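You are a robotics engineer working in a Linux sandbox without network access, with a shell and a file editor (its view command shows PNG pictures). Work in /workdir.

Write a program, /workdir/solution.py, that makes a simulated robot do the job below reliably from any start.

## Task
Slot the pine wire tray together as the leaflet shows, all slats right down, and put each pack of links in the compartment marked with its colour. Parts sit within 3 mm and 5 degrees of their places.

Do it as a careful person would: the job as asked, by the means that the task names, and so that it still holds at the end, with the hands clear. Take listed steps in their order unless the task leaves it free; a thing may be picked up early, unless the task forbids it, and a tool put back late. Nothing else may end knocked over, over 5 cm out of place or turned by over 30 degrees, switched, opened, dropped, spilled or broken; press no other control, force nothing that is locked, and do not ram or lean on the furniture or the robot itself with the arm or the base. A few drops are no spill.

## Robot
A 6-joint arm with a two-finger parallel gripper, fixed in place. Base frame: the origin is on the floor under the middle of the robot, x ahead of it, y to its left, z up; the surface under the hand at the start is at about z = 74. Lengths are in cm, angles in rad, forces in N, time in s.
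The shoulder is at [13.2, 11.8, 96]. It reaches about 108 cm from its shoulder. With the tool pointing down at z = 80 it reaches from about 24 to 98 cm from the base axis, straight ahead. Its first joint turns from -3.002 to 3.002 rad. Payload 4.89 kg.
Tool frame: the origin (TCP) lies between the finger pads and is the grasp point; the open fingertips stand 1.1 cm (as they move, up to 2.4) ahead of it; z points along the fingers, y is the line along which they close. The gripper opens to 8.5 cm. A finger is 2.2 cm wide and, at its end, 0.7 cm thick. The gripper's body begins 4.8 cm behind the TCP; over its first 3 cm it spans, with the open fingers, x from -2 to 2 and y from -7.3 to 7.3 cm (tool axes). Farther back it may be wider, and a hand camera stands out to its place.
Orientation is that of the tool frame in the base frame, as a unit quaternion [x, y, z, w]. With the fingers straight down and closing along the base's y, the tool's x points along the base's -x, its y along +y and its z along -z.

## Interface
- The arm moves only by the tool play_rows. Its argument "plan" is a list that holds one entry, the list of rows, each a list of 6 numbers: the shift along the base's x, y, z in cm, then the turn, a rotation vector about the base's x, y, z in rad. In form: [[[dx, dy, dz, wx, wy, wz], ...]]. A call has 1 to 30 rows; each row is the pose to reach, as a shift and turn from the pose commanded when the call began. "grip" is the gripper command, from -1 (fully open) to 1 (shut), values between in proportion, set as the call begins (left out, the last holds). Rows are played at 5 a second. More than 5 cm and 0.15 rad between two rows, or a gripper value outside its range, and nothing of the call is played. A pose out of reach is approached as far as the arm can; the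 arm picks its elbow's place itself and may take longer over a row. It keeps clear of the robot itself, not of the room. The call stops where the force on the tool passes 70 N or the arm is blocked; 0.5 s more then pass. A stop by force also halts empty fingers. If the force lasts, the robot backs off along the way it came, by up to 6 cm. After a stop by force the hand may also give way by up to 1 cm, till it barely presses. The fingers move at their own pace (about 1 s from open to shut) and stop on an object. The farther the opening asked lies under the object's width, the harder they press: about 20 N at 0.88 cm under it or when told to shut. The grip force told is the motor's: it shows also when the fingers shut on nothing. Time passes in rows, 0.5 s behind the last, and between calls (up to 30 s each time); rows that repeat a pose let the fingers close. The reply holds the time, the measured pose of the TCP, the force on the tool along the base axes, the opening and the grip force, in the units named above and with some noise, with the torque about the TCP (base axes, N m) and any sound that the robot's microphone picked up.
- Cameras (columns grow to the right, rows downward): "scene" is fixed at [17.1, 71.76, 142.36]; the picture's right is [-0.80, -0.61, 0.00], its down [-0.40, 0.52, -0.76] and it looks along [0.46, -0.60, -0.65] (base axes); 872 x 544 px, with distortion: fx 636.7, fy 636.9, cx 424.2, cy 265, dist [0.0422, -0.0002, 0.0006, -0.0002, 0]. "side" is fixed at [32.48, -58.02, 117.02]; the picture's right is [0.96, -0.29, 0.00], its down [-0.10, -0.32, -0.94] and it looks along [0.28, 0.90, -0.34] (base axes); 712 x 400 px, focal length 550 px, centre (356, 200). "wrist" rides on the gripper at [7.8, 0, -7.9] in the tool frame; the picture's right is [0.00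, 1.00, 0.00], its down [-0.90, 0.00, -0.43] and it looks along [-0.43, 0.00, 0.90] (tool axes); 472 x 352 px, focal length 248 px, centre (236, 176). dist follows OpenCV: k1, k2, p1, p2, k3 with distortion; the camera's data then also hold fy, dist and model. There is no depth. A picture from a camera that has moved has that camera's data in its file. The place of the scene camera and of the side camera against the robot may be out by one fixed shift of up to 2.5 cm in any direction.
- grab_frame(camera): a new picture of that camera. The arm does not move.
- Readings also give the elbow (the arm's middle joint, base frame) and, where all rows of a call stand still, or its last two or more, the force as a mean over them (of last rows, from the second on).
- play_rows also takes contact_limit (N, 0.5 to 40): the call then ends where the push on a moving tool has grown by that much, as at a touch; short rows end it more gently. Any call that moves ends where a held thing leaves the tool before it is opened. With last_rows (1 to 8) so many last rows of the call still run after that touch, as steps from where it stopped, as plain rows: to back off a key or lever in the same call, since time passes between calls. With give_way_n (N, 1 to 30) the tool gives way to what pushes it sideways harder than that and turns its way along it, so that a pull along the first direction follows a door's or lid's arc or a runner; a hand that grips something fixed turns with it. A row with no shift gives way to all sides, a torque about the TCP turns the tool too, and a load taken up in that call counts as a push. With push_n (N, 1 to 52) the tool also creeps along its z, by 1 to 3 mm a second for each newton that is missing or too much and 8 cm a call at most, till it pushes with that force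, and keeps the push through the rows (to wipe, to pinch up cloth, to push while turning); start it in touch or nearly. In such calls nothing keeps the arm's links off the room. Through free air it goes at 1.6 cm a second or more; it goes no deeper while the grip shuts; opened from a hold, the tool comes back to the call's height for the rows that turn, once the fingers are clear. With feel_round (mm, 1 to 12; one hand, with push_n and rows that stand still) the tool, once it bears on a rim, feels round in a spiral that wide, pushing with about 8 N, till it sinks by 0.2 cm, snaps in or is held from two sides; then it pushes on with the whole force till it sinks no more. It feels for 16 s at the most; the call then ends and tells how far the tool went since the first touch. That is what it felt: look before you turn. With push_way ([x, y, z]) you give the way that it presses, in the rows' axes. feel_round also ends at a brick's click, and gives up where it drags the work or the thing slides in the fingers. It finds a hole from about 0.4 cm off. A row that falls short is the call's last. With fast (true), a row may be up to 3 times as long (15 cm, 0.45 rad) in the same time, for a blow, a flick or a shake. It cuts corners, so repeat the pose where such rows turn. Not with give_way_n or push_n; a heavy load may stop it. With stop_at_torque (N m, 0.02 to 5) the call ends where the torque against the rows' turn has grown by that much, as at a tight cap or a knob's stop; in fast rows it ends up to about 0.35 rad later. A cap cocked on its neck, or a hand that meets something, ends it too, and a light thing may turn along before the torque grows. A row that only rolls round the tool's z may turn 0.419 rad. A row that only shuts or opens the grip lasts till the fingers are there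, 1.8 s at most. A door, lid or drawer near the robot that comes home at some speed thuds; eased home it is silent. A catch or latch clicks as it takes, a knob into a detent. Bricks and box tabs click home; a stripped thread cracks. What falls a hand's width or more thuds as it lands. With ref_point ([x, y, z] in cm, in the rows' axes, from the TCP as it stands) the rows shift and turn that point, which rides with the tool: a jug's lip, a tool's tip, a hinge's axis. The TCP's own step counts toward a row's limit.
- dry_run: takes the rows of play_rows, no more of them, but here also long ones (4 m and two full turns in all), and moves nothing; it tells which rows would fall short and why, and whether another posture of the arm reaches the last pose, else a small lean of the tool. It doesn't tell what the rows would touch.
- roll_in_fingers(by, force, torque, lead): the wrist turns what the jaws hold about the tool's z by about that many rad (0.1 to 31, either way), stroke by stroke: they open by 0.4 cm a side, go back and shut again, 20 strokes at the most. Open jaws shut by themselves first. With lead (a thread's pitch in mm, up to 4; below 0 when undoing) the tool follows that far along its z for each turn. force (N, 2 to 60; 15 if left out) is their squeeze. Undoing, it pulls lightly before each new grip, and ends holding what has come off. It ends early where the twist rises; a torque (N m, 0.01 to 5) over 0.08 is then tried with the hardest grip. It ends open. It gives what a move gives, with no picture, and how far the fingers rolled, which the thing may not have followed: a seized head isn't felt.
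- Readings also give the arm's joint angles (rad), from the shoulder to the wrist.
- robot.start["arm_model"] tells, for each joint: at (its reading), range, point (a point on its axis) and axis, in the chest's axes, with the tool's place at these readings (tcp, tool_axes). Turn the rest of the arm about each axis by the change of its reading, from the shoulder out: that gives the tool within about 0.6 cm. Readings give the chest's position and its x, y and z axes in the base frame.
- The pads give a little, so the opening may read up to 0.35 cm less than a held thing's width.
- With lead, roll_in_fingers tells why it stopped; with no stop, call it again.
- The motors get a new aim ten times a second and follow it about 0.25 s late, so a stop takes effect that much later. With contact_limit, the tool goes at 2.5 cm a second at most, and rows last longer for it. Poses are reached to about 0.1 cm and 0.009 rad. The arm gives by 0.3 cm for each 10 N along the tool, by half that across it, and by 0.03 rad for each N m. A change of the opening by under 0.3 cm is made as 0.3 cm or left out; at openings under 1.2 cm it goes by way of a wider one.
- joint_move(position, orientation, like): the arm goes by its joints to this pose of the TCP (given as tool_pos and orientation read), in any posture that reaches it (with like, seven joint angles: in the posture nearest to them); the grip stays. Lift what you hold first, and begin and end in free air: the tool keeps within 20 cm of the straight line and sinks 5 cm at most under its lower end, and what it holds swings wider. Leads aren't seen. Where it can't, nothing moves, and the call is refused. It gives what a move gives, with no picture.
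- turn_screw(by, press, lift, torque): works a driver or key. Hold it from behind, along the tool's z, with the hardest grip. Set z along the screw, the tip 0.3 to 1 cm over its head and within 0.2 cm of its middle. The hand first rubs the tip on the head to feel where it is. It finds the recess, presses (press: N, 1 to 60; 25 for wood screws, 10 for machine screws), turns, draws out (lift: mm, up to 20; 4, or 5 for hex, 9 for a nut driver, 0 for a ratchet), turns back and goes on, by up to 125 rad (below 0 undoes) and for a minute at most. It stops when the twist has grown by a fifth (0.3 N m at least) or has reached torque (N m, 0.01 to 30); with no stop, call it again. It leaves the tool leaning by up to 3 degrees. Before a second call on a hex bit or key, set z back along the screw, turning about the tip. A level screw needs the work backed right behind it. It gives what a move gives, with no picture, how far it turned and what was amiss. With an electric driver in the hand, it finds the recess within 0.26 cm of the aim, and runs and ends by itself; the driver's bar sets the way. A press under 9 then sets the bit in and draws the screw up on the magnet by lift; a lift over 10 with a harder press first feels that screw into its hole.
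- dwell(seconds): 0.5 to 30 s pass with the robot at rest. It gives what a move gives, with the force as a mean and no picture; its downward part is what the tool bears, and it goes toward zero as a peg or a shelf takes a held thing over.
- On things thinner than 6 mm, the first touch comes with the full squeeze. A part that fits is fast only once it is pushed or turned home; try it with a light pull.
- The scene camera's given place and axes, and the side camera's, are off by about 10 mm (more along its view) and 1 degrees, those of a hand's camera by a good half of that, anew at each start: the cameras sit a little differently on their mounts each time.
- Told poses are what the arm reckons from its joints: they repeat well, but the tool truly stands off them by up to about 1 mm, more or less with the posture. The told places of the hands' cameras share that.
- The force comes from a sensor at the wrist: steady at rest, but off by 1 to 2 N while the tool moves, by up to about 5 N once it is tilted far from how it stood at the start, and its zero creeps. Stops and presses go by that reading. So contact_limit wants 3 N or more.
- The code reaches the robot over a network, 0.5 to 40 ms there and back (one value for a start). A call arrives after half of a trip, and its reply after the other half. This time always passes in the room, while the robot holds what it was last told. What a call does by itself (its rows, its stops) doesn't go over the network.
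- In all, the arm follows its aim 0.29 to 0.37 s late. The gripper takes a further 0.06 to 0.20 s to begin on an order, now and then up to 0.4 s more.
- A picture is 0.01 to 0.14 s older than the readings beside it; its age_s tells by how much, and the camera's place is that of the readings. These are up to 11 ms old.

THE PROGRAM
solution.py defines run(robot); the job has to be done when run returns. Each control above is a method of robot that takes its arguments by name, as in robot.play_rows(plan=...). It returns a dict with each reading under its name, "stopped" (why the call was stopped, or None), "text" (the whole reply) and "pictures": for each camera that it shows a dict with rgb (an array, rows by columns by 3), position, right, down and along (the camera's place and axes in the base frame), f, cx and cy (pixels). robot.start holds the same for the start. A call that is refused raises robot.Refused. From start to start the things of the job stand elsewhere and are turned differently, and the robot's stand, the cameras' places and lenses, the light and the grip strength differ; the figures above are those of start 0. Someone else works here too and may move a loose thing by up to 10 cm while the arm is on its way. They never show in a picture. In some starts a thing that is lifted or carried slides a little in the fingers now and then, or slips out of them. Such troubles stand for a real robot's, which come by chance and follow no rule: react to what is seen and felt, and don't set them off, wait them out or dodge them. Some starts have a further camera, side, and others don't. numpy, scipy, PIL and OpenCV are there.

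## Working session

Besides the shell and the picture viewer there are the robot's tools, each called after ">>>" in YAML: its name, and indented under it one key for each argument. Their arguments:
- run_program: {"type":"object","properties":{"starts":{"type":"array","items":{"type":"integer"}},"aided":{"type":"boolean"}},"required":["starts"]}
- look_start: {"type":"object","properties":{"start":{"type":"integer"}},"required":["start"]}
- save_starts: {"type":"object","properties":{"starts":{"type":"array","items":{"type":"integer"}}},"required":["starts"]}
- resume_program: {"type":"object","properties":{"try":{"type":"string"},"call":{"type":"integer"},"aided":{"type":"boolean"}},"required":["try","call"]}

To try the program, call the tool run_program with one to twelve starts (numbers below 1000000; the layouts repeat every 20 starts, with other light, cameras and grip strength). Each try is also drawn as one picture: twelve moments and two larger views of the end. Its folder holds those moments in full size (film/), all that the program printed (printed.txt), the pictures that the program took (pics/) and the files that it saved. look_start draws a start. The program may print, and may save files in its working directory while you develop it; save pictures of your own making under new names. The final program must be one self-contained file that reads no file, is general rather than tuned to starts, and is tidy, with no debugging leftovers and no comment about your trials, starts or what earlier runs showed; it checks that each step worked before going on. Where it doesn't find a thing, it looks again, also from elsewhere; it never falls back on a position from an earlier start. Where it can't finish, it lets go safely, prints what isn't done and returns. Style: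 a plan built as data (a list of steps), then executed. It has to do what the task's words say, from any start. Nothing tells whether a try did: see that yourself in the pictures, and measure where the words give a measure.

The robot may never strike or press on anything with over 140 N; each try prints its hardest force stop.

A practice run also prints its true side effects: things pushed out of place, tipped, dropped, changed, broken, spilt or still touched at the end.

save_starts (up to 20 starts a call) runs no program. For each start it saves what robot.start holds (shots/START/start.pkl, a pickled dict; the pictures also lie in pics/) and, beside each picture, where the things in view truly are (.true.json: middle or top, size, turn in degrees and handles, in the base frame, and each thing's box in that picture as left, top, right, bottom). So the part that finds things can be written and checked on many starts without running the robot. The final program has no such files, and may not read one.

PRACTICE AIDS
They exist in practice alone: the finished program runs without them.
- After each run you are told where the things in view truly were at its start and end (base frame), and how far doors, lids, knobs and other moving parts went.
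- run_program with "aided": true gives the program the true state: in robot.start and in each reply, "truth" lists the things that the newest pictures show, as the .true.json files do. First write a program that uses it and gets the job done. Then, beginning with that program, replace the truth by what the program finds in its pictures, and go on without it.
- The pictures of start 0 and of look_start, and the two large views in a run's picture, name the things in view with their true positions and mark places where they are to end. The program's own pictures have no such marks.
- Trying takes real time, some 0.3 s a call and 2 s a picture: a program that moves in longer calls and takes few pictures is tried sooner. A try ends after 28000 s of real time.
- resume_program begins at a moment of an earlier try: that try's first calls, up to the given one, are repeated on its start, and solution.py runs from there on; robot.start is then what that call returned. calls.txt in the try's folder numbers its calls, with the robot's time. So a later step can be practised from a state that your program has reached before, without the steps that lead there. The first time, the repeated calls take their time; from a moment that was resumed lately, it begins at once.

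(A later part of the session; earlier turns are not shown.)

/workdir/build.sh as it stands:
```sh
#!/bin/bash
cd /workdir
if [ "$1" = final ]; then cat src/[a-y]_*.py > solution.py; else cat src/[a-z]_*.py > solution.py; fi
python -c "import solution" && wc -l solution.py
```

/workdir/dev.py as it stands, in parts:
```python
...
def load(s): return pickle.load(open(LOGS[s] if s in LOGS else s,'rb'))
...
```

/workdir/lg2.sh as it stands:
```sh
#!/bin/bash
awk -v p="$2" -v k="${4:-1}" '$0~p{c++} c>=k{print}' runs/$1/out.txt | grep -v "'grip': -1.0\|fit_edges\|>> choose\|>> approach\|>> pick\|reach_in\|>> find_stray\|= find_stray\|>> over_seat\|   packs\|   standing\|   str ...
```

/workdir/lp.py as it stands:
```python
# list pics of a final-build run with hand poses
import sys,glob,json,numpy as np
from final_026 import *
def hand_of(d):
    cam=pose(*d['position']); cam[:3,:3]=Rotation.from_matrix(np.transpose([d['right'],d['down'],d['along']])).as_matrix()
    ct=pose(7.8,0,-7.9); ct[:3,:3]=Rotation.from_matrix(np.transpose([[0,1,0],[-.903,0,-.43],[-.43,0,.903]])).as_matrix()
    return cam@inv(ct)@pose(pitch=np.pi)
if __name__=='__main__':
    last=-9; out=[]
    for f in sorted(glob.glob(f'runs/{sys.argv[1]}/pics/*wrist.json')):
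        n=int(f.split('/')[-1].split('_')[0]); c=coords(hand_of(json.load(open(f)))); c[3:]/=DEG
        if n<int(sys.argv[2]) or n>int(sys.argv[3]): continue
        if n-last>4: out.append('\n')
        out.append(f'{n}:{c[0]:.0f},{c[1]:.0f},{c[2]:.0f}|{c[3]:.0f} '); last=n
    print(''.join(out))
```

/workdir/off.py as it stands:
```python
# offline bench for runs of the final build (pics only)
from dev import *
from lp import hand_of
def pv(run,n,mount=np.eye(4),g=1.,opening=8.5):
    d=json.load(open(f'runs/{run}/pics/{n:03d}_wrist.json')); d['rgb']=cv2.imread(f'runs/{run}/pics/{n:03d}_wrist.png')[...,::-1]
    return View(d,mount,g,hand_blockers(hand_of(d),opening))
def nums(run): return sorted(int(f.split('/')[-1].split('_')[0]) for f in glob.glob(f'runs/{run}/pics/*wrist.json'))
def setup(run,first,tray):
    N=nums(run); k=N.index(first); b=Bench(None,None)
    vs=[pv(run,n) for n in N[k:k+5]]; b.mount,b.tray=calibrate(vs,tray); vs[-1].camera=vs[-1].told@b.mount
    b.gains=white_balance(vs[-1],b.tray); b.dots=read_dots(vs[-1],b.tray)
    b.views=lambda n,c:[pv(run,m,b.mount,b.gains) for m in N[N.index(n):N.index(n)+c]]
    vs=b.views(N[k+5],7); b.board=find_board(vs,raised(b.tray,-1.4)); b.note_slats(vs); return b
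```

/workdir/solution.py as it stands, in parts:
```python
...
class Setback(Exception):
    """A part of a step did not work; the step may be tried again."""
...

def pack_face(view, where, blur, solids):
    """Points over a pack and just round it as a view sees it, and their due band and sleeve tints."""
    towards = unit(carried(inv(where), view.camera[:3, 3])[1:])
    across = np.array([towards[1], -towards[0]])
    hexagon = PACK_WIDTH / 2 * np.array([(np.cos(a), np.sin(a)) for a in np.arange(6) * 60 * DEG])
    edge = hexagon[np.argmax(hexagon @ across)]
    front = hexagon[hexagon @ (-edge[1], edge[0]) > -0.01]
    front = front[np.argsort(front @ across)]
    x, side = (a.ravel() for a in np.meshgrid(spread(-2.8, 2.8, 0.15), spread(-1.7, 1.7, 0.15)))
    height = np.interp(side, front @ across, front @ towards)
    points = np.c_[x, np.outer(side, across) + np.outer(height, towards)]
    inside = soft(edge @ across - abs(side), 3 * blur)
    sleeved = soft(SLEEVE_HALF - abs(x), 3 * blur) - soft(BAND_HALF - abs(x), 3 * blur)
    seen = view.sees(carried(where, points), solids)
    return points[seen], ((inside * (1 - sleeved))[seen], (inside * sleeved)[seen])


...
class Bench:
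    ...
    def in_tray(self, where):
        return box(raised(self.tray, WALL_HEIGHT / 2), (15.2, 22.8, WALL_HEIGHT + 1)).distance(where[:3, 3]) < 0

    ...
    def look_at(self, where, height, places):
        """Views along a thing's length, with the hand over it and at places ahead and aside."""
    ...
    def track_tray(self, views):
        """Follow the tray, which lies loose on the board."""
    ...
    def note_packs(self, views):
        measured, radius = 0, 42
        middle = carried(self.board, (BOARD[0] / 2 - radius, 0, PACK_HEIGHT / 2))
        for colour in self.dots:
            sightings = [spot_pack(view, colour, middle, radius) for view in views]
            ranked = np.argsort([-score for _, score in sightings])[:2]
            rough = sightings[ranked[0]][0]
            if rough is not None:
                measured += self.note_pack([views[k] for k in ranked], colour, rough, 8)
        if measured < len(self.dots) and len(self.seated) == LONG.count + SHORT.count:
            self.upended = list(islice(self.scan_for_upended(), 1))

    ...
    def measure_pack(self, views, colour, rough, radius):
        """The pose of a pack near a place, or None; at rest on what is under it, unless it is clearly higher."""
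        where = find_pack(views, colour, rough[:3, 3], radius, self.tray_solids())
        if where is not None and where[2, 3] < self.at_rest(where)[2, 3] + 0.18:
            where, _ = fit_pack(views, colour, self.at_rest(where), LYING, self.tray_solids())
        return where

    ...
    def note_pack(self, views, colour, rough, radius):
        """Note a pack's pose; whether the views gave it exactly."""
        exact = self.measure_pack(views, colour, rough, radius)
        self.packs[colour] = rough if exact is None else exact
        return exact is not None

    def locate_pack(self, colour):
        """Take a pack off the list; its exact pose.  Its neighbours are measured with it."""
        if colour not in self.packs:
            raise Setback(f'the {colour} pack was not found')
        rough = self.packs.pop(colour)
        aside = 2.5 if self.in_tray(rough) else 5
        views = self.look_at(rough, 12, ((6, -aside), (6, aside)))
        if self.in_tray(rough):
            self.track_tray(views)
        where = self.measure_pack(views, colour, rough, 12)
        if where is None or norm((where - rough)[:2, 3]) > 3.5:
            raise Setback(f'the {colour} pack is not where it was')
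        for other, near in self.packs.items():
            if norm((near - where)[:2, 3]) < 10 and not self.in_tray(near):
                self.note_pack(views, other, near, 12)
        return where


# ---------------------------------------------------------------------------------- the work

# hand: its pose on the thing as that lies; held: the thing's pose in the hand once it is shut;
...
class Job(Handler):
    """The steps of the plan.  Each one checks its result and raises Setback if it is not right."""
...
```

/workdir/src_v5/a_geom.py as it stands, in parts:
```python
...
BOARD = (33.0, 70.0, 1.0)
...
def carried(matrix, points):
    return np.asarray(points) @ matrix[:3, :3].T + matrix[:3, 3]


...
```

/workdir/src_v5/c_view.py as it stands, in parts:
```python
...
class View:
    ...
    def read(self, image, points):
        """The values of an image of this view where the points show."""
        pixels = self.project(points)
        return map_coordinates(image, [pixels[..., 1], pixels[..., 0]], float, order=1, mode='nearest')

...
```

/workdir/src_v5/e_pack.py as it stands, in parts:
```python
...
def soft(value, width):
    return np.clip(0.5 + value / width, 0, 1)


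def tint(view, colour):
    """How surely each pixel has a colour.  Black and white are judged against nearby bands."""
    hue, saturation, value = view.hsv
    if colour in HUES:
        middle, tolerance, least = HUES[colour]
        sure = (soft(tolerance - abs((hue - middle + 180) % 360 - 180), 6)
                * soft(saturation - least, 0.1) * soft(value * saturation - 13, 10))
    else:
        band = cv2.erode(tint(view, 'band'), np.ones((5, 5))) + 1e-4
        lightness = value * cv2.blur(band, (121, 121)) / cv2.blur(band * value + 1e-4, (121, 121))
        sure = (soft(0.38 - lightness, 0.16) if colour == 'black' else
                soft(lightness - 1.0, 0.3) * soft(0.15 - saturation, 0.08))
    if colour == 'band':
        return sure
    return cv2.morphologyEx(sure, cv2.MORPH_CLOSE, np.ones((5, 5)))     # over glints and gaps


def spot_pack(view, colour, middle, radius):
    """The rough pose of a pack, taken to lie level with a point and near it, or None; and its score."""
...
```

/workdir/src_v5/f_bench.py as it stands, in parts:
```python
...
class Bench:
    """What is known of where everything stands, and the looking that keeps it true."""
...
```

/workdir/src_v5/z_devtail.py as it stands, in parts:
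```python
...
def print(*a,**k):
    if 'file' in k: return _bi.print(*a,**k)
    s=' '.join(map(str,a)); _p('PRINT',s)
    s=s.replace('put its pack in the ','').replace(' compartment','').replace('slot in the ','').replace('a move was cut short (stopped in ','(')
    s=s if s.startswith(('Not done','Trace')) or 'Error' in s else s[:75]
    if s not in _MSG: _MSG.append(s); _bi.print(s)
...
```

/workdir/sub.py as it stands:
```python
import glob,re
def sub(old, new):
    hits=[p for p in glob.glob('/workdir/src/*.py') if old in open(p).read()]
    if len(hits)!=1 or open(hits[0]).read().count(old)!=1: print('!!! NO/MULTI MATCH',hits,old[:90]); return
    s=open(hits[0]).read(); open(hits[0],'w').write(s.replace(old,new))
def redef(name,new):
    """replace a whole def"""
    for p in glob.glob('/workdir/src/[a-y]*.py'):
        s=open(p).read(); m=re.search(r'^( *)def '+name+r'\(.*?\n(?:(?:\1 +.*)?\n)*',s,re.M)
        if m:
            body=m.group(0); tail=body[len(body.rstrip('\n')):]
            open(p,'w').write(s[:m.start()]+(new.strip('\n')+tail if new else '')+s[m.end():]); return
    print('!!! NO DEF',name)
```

```bash
cd /workdir; cat > t28.py <<'E'
from off import *
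D=pickle.load(open('P.pkl','rb')); out=[]
for run,r in D.items():
    b=Bench(None,None); b.tray,b.board,b.dots=r['tray'],r['board'],{'black':0}
    vs=[pv(run,n,r['mount'],r['gains']) for n in r['survey']]; P=r['packs']['black']
    mid=carried(b.board, (BOARD[0] / 2 - 42, 0, PACK_HEIGHT / 2))
    s=[spot_pack(v,'black',mid,42) for v in vs]
    true=sorted([a for w,a in s if w is not None and norm((w-P)[:2,3])<2]+[0,0])[-2]; false=max([a for w,a in s if w is not None and norm((w-P)[:2,3])>=2]+[0])
    out.append((true,false))
o=np.array(out); print('2nd true',np.sort(o[:,0])[:8],'false',np.sort(o[:,1])[-8:])
E
export OMP_NUM_THREADS=1 OPENBLAS_NUM_THREADS=1; python t28.py > o1.txt & sleep 5; python - <<'E'
from sub import *
sub("soft(0.38 - lightness, 0.16)","soft(0.46 - lightness, 0.24)")
E
python t28.py > o2.txt; wait; cat o1.txt o2.txt; python t26.py Q3.pkl black; python - <<'E'
import pickle,numpy as np
np.set_printoptions(precision=3,suppress=True)
A=pickle.load(open('/workdir/Q1.pkl','rb'));B=pickle.load(open('/workdir/Q3.pkl','rb'))
for k in ('err','inoff'):
    d=np.array([B[x][k]-A[x][k] for x in B if k in A[x] and k in B[x] and not(k=='inoff' and '1079' in x[0])]); print(k,abs(d).max(0),d.std(0))
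print(B['035_start1079','black'])
E
```

```text
2nd true [0.65 0.65 0.66 0.68 0.68 0.77 0.83 0.85] false [0.43 0.45 0.52 0.52 0.52 0.52 0.53 0.54]
2nd true [0.84 0.85 0.86 0.86 0.87 0.87 0.88 0.88] false [0.47 0.48 0.48 0.49 0.53 0.56 0.57 0.58]
black spot 0.59(1079) 0.77(779) 0.87(394) 0.87(499) med 0.96
black agree 0.67(1079) 0.77(394) 0.81(779) 0.85(520) med 0.91
black near 0.0(1079) 0.8(1026) 0.84(646) 0.87(394) med 0.91
black inpl 0.0(1079) 0.84(798) 0.88(1008) 0.89(541) med 0.93
err [0.017 0.035] [0.007 0.013]
inoff [0.015 0.007] [0.005 0.002]
{'spot': np.float64(0.5909707383282767), 'w': array([[ 0.772, -0.606, -0.192, 46.682],
       [ 0.588,  0.795, -0.147, 19.184],
       [ 0.242,  0.001,  0.97 , 75.787],
       [ 0.   ,  0.   ,  0.   ,  1.   ]]), 'agree': np.float64(0.6668049678131528), 'err': array([-0.118, -0.016]), 'near': np.float64(0.0), 'nearoff': np.float64(0.0), 'inpl': np.float64(1.4361056577312823e-06), 'inoff': array([0.067, 0.73 ])}
```

```bash
cd /workdir; cat exp4.py; python - <<'E'
from sub import *
sub('''def pack_face(view, where, blur, solids):''','''def clearest_views(views, colour, middle, radius):
    """The two views that best show a pack near a point; and its rough pose in the better one, or None."""
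    sightings = [spot_pack(view, colour, middle, radius) for view in views]
    ranked = np.argsort([-score for _, score in sightings])[:2]
    return [views[k] for k in ranked], sightings[ranked[0]][0]


def pack_face(view, where, blur, solids):''')
sub('''            sightings = [spot_pack(view, colour, middle, radius) for view in views]
            ranked = np.argsort([-score for _, score in sightings])[:2]
            rough = sightings[ranked[0]][0]
            if rough is not None:
                measured += self.note_pack([views[k] for k in ranked], colour, rough, 8)
''','''            clearest, rough = clearest_views(views, colour, middle, radius)
            if rough is not None:
                measured += self.note_pack(clearest, colour, rough, 8)
''')
redef('locate_pack','''
    def locate_pack(self, colour):
        """Take a pack off the list; its exact pose, from more sides if need be.  Its neighbours are measured too."""
        if colour not in self.packs:
            raise Setback(f'the {colour} pack was not found')
        rough, views = self.packs.pop(colour), []
        aside = 2.5 if self.in_tray(rough) else 5
        for places in (((6, -aside), (6, aside)), ((7, 0), (0, 0))):
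            views += self.look_at(rough, 12, places)
            if self.in_tray(rough):
                self.track_tray(views)
            clearest, _ = clearest_views(views, colour, rough[:3, 3], 12)
            where = self.measure_pack(clearest, colour, rough, 12)
            if where is not None and norm((where - rough)[:2, 3]) < 3.5:
                for other, near in self.packs.items():
                    if norm((near - where)[:2, 3]) < 10 and not self.in_tray(near):
                        self.note_pack(views[:2], other, near, 12)
                return where
        raise Setback(f'the {colour} pack is not where it was')
''')
E
./build.sh final; awk 'length>120{print FILENAME": "FNR}' solution.py; diff solution.py final_034.py | grep -c '^[<>]'
```

```text
def _run(robot):
    job=Job(robot); arm=job.arm; b=job.bench
    b.rise(12); robot.grab_frame(camera='scene')
    t=[t for t in _S['truth'] if 'floor' in t['name']][0]
    T=pose(t['centre'][0],t['centre'][1],76.4,(t['yaw']+90)*DEG); print(_f(T))
    for w in (4.2,4.6,5.0,5.3):
        h=T@pose(-3.8,0,8.5,90*DEG)
        b.travel(h,grip=grip_for(w)); arm.move(h,rest=2)
        z=arm.lower(6,3,pace=0.2)
        print(w,arm.opening,'tips',round(z-tip_depth(w)-76.4,2),arm.reading['contact_force'])
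        arm.grip(3); arm.move(h)
    # shut fingers sideways against a wall, at several depths
    for d in (0.4,1.2,2.2,3.2):
        h=T@pose(-3.8,0,5-d+tip_depth(0),90*DEG)
        b.travel(h,grip=grip_for(0)); arm.move(h,rest=2)
        arm.play(arm.line(pose(3.2)@h,0.1,1),contact_limit=3)
        print(d,'half thickness',round(T[0,3]-.3-arm.hand[0,3],2),arm.reading['contact_force'])
        arm.move(h)
1650 solution.py
41
```

```bash
cd /workdir; ./build.sh; cat >> solution.py <<'E'

_bp=build_plan
def build_plan(): return [s for s in _bp() if 'slat' not in s.what and s.action is not Job.check_pack]
_la=Bench.look_at; _K=[0]
def _look_at(self,where,height,places):
    vs=_la(self,where,height,places)
    if len(places)==2 and places[0][0]==6:
        _K[0]+=1
        for k in ([0],[1],[0,1])[_K[0]%3]: vs[k].rgb=vs[k].rgb*0+90
    return vs
Bench.look_at=_look_at
E
python -c "import solution"
```

```text
1713 solution.py
```

>>> run_program:
  starts: [1079,436]
  aided: true

```text
start 1079: the program ran to its end; ended at 637 s after 383 calls; force stops 0; side effects: links white on the floor; picture: runs/036_start1079/film.png
truly, at the start (base frame, cm): long notched slat middle [64.5, 36.0, 77.9], turned 0.0 degrees; long notched slat middle [64.5, 40.5, 77.9], turned 0.0 degrees; long notched slat middle [64.5, 45.0, 77.9], turned 0.0 degrees; short notched slat middle [64.5, -2.0, 77.5], turned -90.0 degrees; short notched slat middle [64.5, -6.0, 77.5], turned -90.0 degrees; short notched slat middle [64.5, -10.0, 77.5], turned -90.0 degrees; short notched slat middle [64.5, -14.0, 77.5], turned -90.0 degrees; red link pack middle [52.5, 13.5, 76.1], turned 0.0 degrees; blue link pack middle [51.2, 28.0, 76.1], turned 107.0 degrees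; black link pack middle [46.8, 19.2, 75.8], turned -143.0 degrees; green link pack middle [52.7, 2.5, 76.1], turned -12.0 degrees; white link pack middle [45.0, 26.4, 75.1], turned 80.0 degrees; yellow link pack middle [52.5, 8.5, 76.1], turned 0.0 degrees; tray kit board middle [64.5, 16.0, 75.3], turned -90.0 degrees; grooved pine floor middle [68.0, 16.0, 75.7], turned -90.0 degrees
truly, at the end (base frame, cm): long notched slat middle [64.5, 36.0, 77.9], turned 0.0 degrees; long notched slat middle [64.5, 40.5, 77.9], turned 0.0 degrees; long notched slat middle [64.5, 45.0, 77.9], turned 0.0 degrees; short notched slat middle [64.5, -2.0, 77.5], turned -90.0 degrees; short notched slat middle [64.5, -6.0, 77.5], turned -90.0 degrees; short notched slat middle [64.5, -10.0, 77.5], turned -90.0 degrees; short notched slat middle [64.5, -14.0, 77.5], turned -90.0 degrees; red link pack middle [71.8, 23.6, 77.5], turned -90.0 degrees; blue link pack middle [71.7, 16.0, 77.5], turned 90.0 degrees; black link pack middle [71.8, 8.3, 77.5], turned 91.0 degrees; green link pack middle [64.2, 23.6, 77.5], turned -90.0 degrees; white link pack middle [72.2, 61.9, 1.1], turned 25.0 degrees; yellow link pack middle [64.1, 8.4, 77.5], turned -90.0 degrees; tray kit board middle [64.5, 16.0, 75.3], turned -90.0 degrees; grooved pine floor middle [68.0, 16.0, 75.7], turned -90.0 degrees
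near middle: (row 3: the held thing left the tool; the commanded pose is no
near middle: the white pack is not where it was
near middle: the tray is not where it was
Not done: near middle
sim t 637.3 pics 132 real 705

start 436: the program ran to its end; ended at 501 s after 276 calls; force stops 0; side effects: none; picture: runs/036_start436/film.png
truly, at the start (base frame, cm): long notched slat middle [84.5, 41.0, 77.9], turned 0.0 degrees; long notched slat middle [84.5, 45.5, 77.9], turned 0.0 degrees; long notched slat middle [84.5, 50.0, 77.9], turned 0.0 degrees; short notched slat middle [84.5, 3.0, 77.5], turned -90.0 degrees; short notched slat middle [84.5, -1.0, 77.5], turned -90.0 degrees; short notched slat middle [84.5, -5.0, 77.5], turned -90.0 degrees; short notched slat middle [84.5, -9.0, 77.5], turned -90.0 degrees; red link pack middle [72.5, 18.5, 76.1], turned 0.0 degrees; blue link pack middle [68.1, 33.0, 76.1], turned -177.0 degrees; black link pack middle [72.5, 23.5, 76.1], turned 0.0 degrees; green link pack middle [72.5, 8.5, 76.1], turned 0.0 degrees; white link pack middle [72.5, 28.5, 76.1], turned 0.0 degrees; yellow link pack middle [66.8, 13.3, 75.8], turned -25.0 degrees
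truly, at the end (base frame, cm): long notched slat middle [84.5, 41.0, 77.9], turned 0.0 degrees; long notched slat middle [84.5, 45.5, 77.9], turned 0.0 degrees; long notched slat middle [84.5, 50.0, 77.9], turned 0.0 degrees; short notched slat middle [84.5, 3.0, 77.5], turned -90.0 degrees; short notched slat middle [84.5, -1.0, 77.5], turned -90.0 degrees; short notched slat middle [84.5, -5.0, 77.5], turned -90.0 degrees; short notched slat middle [84.5, -9.0, 77.5], turned -90.0 degrees; red link pack middle [91.8, 28.7, 77.5], turned 90.0 degrees; blue link pack middle [91.8, 21.1, 77.5], turned -91.0 degrees; black link pack middle [91.8, 13.5, 77.5], turned 90.0 degrees; green link pack middle [84.2, 28.8, 77.5], turned 90.0 degrees; white link pack middle [84.2, 21.0, 77.5], turned -90.0 degrees; yellow link pack middle [84.2, 13.5, 77.5], turned 90.0 degrees; tray kit board middle [84.5, 21.0, 75.3], turned -90.0 degrees; grooved pine floor middle [88.0, 21.0, 75.7], turned -90.0 degrees
near left: (row 5: the held thing left the tool; the commanded pose is now 
The tray is slotted together and stocked.
sim t 501.2 pics 73 real 539
```

```bash
cd /workdir; ./lg2.sh 036_start1079 "fetch_pack white" 22; echo; ./lg2.sh 036_start436 "fetch_pack green" 14; echo; for f in runs/03[45]_start*/calls.txt; do :; done; sed -n 300,306p runs/035_start841/calls.txt
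```

```text
>> fetch_pack white <44.93 26.38 75.06|79.3 0.0 0.0> <-3.80 0.00 1.12|90.0 0.0 0.0>
= choose_grasp (0.00 ..<44.93 26.38 77.11|79.3 0.0 0.0> <-3.80 0.00 1.12|90.0 0.0 0.0>)
#190 <44.96 26.37 87.35|64.3 -0.2 0.0> F[0.3, -0.3, -0.2] w3.12 {'grip': 0.27} 
#191 <44.98 26.37 87.36|79.2 -0.3 -0.2> F[0.1, -1.4, 0.1] w3.12 {'grip': 0.27} 
#192 <44.98 26.37 81.63|79.1 -0.3 -0.2> F[0.5, -0.5, 0.6] w3.12 {} 
#193 pic 51  white [45.0, 26.4, 75.1] yaw 80.0 tilt 0 inhand [ 0.    0.01 -6.53]
= fit_pack white (<44.92 26.34 75.06|79.9 0.0 0.0> 0.87)
#194 <45.00 26.37 77.79|79.1 -0.3 -0.2> F[0.7, -0.1, 0.0] w3.12 {'cont': 6} 
#195 <44.98 26.38 77.07|79.1 -0.3 -0.2> F[0.4, 0.1, 0.1] w3.12 {'cont': 4} 
#196 <44.98 26.38 77.08|79.1 -0.3 -0.2> F[0.4, -0.5, 0.5] w2.56 {'grip': 1.0} 
#197 <44.97 26.36 80.06|79.1 -0.3 -0.2> F[0.1, -0.5, -1.0] w2.56 {} 
>> draw_in
#198 <44.97 26.35 81.23|79.1 -0.3 -0.2> F[0.3, 0.0, -1.5] w0.0 {} STOP : the held thing left the too
PRINT put its pack in the near middle compartment: a move was cut short (stopped in row 3: the held thing left the tool; the comma
#199 <44.95 26.35 87.39|79.1 -0.3 -0.2> F[-0.1, -0.4, -1.2] w0.0 {}  heard: thud, thud
>> survey
#200 <44.96 26.35 94.81|79.1 -0.3 -0.2> F[0.3, -0.5, -1.3] w0.0 {} 
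#214 pic 58  long [64.5, 40.5, 77.9] yaw 0.0 tilt 0 inhand [  2.64   0.45 -22.37]
>> stock_pack <-3.80 0.00 1.12|90.0 0.0 0.0>
#222 pic 62  black [71.8, 8.3, 77.5] yaw 91.0 tilt 0 inhand [  1.03   3.12 -10.54]
= fit_pack white (<71.48 4.88 78.29|-27.4 0.0 0.0> 0.22)
PRINT put its pack in the near middle compartment: the white pack is not where it was

>> fetch_pack green <72.46 8.59 76.09|-0.9 0.0 0.0> <-3.80 7.60 1.12|90.0 0.0 0.0>
= choose_grasp (0.00 ..<72.46 8.59 78.14|-0.9 0.0 0.0> <-3.80 7.60 1.12|-90.0 0.0 0.0>)
#139 <72.47 8.57 87.34|-0.8 0.0 0.3> F[-0.4, -1.0, 0.3] w3.64 {'grip': 0.15} 
#140 <72.45 8.57 82.57|-0.8 0.0 0.3> F[-0.5, 0.4, -0.3] w3.64 {} 
#141 pic 39  green [72.5, 8.5, 76.1] yaw 0.0 tilt 0 inhand [ 0.05 -0.11 -6.47]
= fit_pack green (<72.42 8.58 76.09|-0.4 0.0 0.0> 0.88)
#142 <72.46 8.57 78.83|-0.8 0.0 0.3> F[-0.4, -0.1, 0.4] w3.64 {'cont': 6} 
#143 <72.48 8.58 78.02|-0.8 0.0 0.3> F[-0.5, -0.2, -0.4] w3.64 {'cont': 4} 
#144 <72.47 8.58 78.03|-0.8 0.0 0.3> F[-0.7, -0.4, 0.3] w2.55 {'grip': 1.0} 
#145 <72.46 8.58 81.03|-0.8 0.0 0.3> F[0.0, 0.2, -0.6] w0.0 {} STOP : the held thing left the too
PRINT put its pack in the near left compartment: a move was cut short (stopped in row 5: the held thing left the tool; the command
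#146 <72.47 8.57 87.36|-0.8 0.0 0.3> F[0.2, 0.4, -0.1] w0.0 {} 
>> survey
#147 <72.45 8.59 94.83|-0.8 0.0 0.3> F[-1.0, -0.9, -0.3] w0.0 {} 

300 576.8 s play_rows
301 576.8 s grab_frame
302 579.2 s play_rows
303 581.3 s play_rows
304 582.4 s play_rows
305 584.7 s play_rows
306 586.3 s play_rows
```

```bash
cd /workdir; python - <<'E'
import re,glob
# every natural slip in the logs: lift above the grasp and distance from it
for f in sorted(glob.glob('runs/0*_start*/out.txt')):
    L=open(f).read().split('\n'); g=None
    for i,l in enumerate(L):
        m=re.search(r'#\d+ t=([\d.]+) <(\S+) (\S+) ([\d.]+)\|.* w([\d.-]+)',l)
        if not m: continue
        t,x,y,z,w=map(float,m.groups())
        if "'grip': 1.0" in l and w>.3: g=(t,x,y,z,w,i)
        if 'held thing' in l and g: print(f[5:18],'w',g[4],'dt %.1f dz %.1f dxy %.1f'%(t-g[0],z-g[3],((x-g[1])**2+(y-g[2])**2)**.5),'z0',g[3]); g=None
E
```

```text
010_start10/o w 0.6 dt 4.2 dz 7.5 dxy 7.0 z0 79.7
010_start12/o w 0.59 dt 2.6 dz 7.5 dxy 0.0 z0 79.83
010_start15/o w 0.6 dt 4.9 dz 7.6 dxy 15.8 z0 79.76
010_start6/ou w 0.6 dt 4.9 dz 7.5 dxy 13.1 z0 79.86
013_start10/o w 0.6 dt 8.3 dz 7.9 dxy 25.4 z0 78.89
013_start17/o w 0.6 dt 12.3 dz 4.8 dxy 25.7 z0 79.8
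013_start17/o w 0.6 dt 8.5 dz 7.9 dxy 13.4 z0 79.87
013_start6/ou w 2.56 dt 1.6 dz 3.0 dxy 0.0 z0 78.05
018_start10/o w 5.8 dt 13.7 dz 6.4 dxy 23.1 z0 78.16
018_start15/o w 0.6 dt 3.2 dz 10.0 dxy 0.0 z0 79.83
020_start10/o w 0.6 dt 5.7 dz 10.0 dxy 4.6 z0 79.7
020_start10/o w 5.8 dt 1.6 dz 3.0 dxy 0.0 z0 76.92
020_start10/o w 5.8 dt 6.1 dz 7.9 dxy 1.9 z0 76.8
020_start10/o w 5.8 dt 1.8 dz 3.0 dxy 0.0 z0 76.84
020_start10/o w 0.6 dt 7.7 dz 10.5 dxy 0.0 z0 79.28
021_start121/ w 2.48 dt 1.3 dz 2.8 dxy 0.1 z0 79.82
021_start121/ w 2.39 dt 1.3 dz 2.6 dxy 0.0 z0 79.89
021_start121/ w 2.39 dt 1.2 dz 2.6 dxy 0.0 z0 79.92
021_start121/ w 2.39 dt 1.2 dz 2.6 dxy 0.0 z0 79.91
021_start121/ w 2.39 dt 1.1 dz 2.3 dxy 0.0 z0 79.92
021_start142/ w 2.55 dt 1.3 dz 2.9 dxy 0.1 z0 78.05
021_start184/ w 0.6 dt 3.4 dz 10.0 dxy 0.1 z0 79.03
021_start184/ w 2.56 dt 5.2 dz 8.2 dxy 2.0 z0 78.06
021_start205/ w 2.55 dt 6.3 dz 8.3 dxy 0.0 z0 77.95
021_start205/ w 2.55 dt 1.7 dz 3.0 dxy 0.0 z0 77.99
021_start247/ w 2.56 dt 9.2 dz 8.9 dxy 4.6 z0 77.44
021_start268/ w 2.55 dt 1.4 dz 3.0 dxy 0.0 z0 77.94
022_start142/ w 2.55 dt 1.4 dz 2.9 dxy 0.0 z0 77.52
022_start142/ w 2.55 dt 3.3 dz 8.8 dxy 0.0 z0 77.51
023_start205/ w 2.55 dt 2.9 dz 8.1 dxy 0.0 z0 78.21
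023_start205/ w 2.55 dt 1.7 dz 3.0 dxy 0.0 z0 77.45
025_start205/ w 2.55 dt 5.7 dz 8.3 dxy 0.0 z0 77.99
025_start205/ w 2.55 dt 1.7 dz 3.0 dxy 0.0 z0 78.01
027_start478/ w 2.57 dt 6.8 dz 9.3 dxy 11.8 z0 77.07
027_start478/ w 2.57 dt 2.8 dz 8.3 dxy 0.0 z0 78.04
030_start15/o w 2.55 dt 18.7 dz 8.3 dxy 21.8 z0 78.04
030_start15/o w 5.8 dt 21.8 dz 9.2 dxy 7.4 z0 77.15
033_start478/ w 1.76 dt 0.0 dz 0.0 dxy 0.0 z0 78.66
033_start562/ w 0.61 dt 12.5 dz 10.0 dxy 20.7 z0 79.83
036_start1079 w 2.56 dt 3.0 dz 4.2 dxy 0.0 z0 77.08
036_start436/ w 2.55 dt 1.3 dz 3.0 dxy 0.0 z0 78.03
```

```bash
cd /workdir; ./build.sh final; awk 'length>120{print FILENAME": "FNR}' solution.py; echo "leftovers:"; grep -nE "truth|open\(|pickle|_look_at|_bp|DROP|out\.txt" solution.py; cp solution.py final_037.py; rm -rf src_v6; cp -r src src_v6; diff final_034.py solution.py; grep -B6 -m1 "PRINT.*tray is not where" runs/036_start1079/out.txt | cut -c1-130
```

```text
1650 solution.py
leftovers:
687c687
<         sure = (soft(0.38 - lightness, 0.16) if colour == 'black' else
---
>         sure = (soft(0.46 - lightness, 0.24) if colour == 'black' else
711a712,718
> def clearest_views(views, colour, middle, radius):
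>     """The two views that best show a pack near a point; and its rough pose in the better one, or None."""
>     sightings = [spot_pack(view, colour, middle, radius) for view in views]
>     ranked = np.argsort([-score for _, score in sightings])[:2]
>     return [views[k] for k in ranked], sightings[ranked[0]][0]
> 
> 
938,940c945
<             sightings = [spot_pack(view, colour, middle, radius) for view in views]
<             ranked = np.argsort([-score for _, score in sightings])[:2]
<             rough = sightings[ranked[0]][0]
---
>             clearest, rough = clearest_views(views, colour, middle, radius)
942c947
<                 measured += self.note_pack([views[k] for k in ranked], colour, rough, 8)
---
>                 measured += self.note_pack(clearest, colour, rough, 8)
1017c1022
<         """Take a pack off the list; its exact pose.  Its neighbours are measured with it."""
---
>         """Take a pack off the list; its exact pose, from more sides if need be.  Its neighbours are measured too."""
1020c1025
<         rough = self.packs.pop(colour)
---
>         rough, views = self.packs.pop(colour), []
1022,1031c1027,1038
<         views = self.look_at(rough, 12, ((6, -aside), (6, aside)))
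<         if self.in_tray(rough):
<             self.track_tray(views)
<         where = self.measure_pack(views, colour, rough, 12)
<         if where is None or norm((where - rough)[:2, 3]) > 3.5:
<             raise Setback(f'the {colour} pack is not where it was')
<         for other, near in self.packs.items():
<             if norm((near - where)[:2, 3]) < 10 and not self.in_tray(near):
<                 self.note_pack(views, other, near, 12)
<         return where
---
>         for places in (((6, -aside), (6, aside)), ((7, 0), (0, 0))):
>             views += self.look_at(rough, 12, places)
>             if self.in_tray(rough):
>                 self.track_tray(views)
>             clearest, _ = clearest_views(views, colour, rough[:3, 3], 12)
>             where = self.measure_pack(clearest, colour, rough, 12)
>             if where is not None and norm((where - rough)[:2, 3]) < 3.5:
>                 for other, near in self.packs.items():
>                     if norm((near - where)[:2, 3]) < 10 and not self.in_tray(near):
>                         self.note_pack(views[:2], other, near, 12)
>                 return where
>         raise Setback(f'the {colour} pack is not where it was')
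      #240 t=413.5 <76.54 10.82 88.04|40.1 -0.0 0.1> F[-0.1, -0.6, -0.4] M[0.08, -0.01, 0.0] w8.47 {'grip': -1.0} 
      #241 pic 71 wrist TRUTH black link pack [71.8, 8.3, 77.5] yaw 91.0 tilt 0 inhand [ -5.26   1.11 -10.54]
   = fit_edges (<67.90 15.93 76.33|0.0 0.0 0.0> 0.00)
   = fit_edges (<67.90 15.93 76.33|0.0 0.0 0.0> 0.00)
!! locate_pack the tray is not where it was
!! stock_pack the tray is not where it was
PRINT put its pack in the near middle compartment: the tray is not where it was
```

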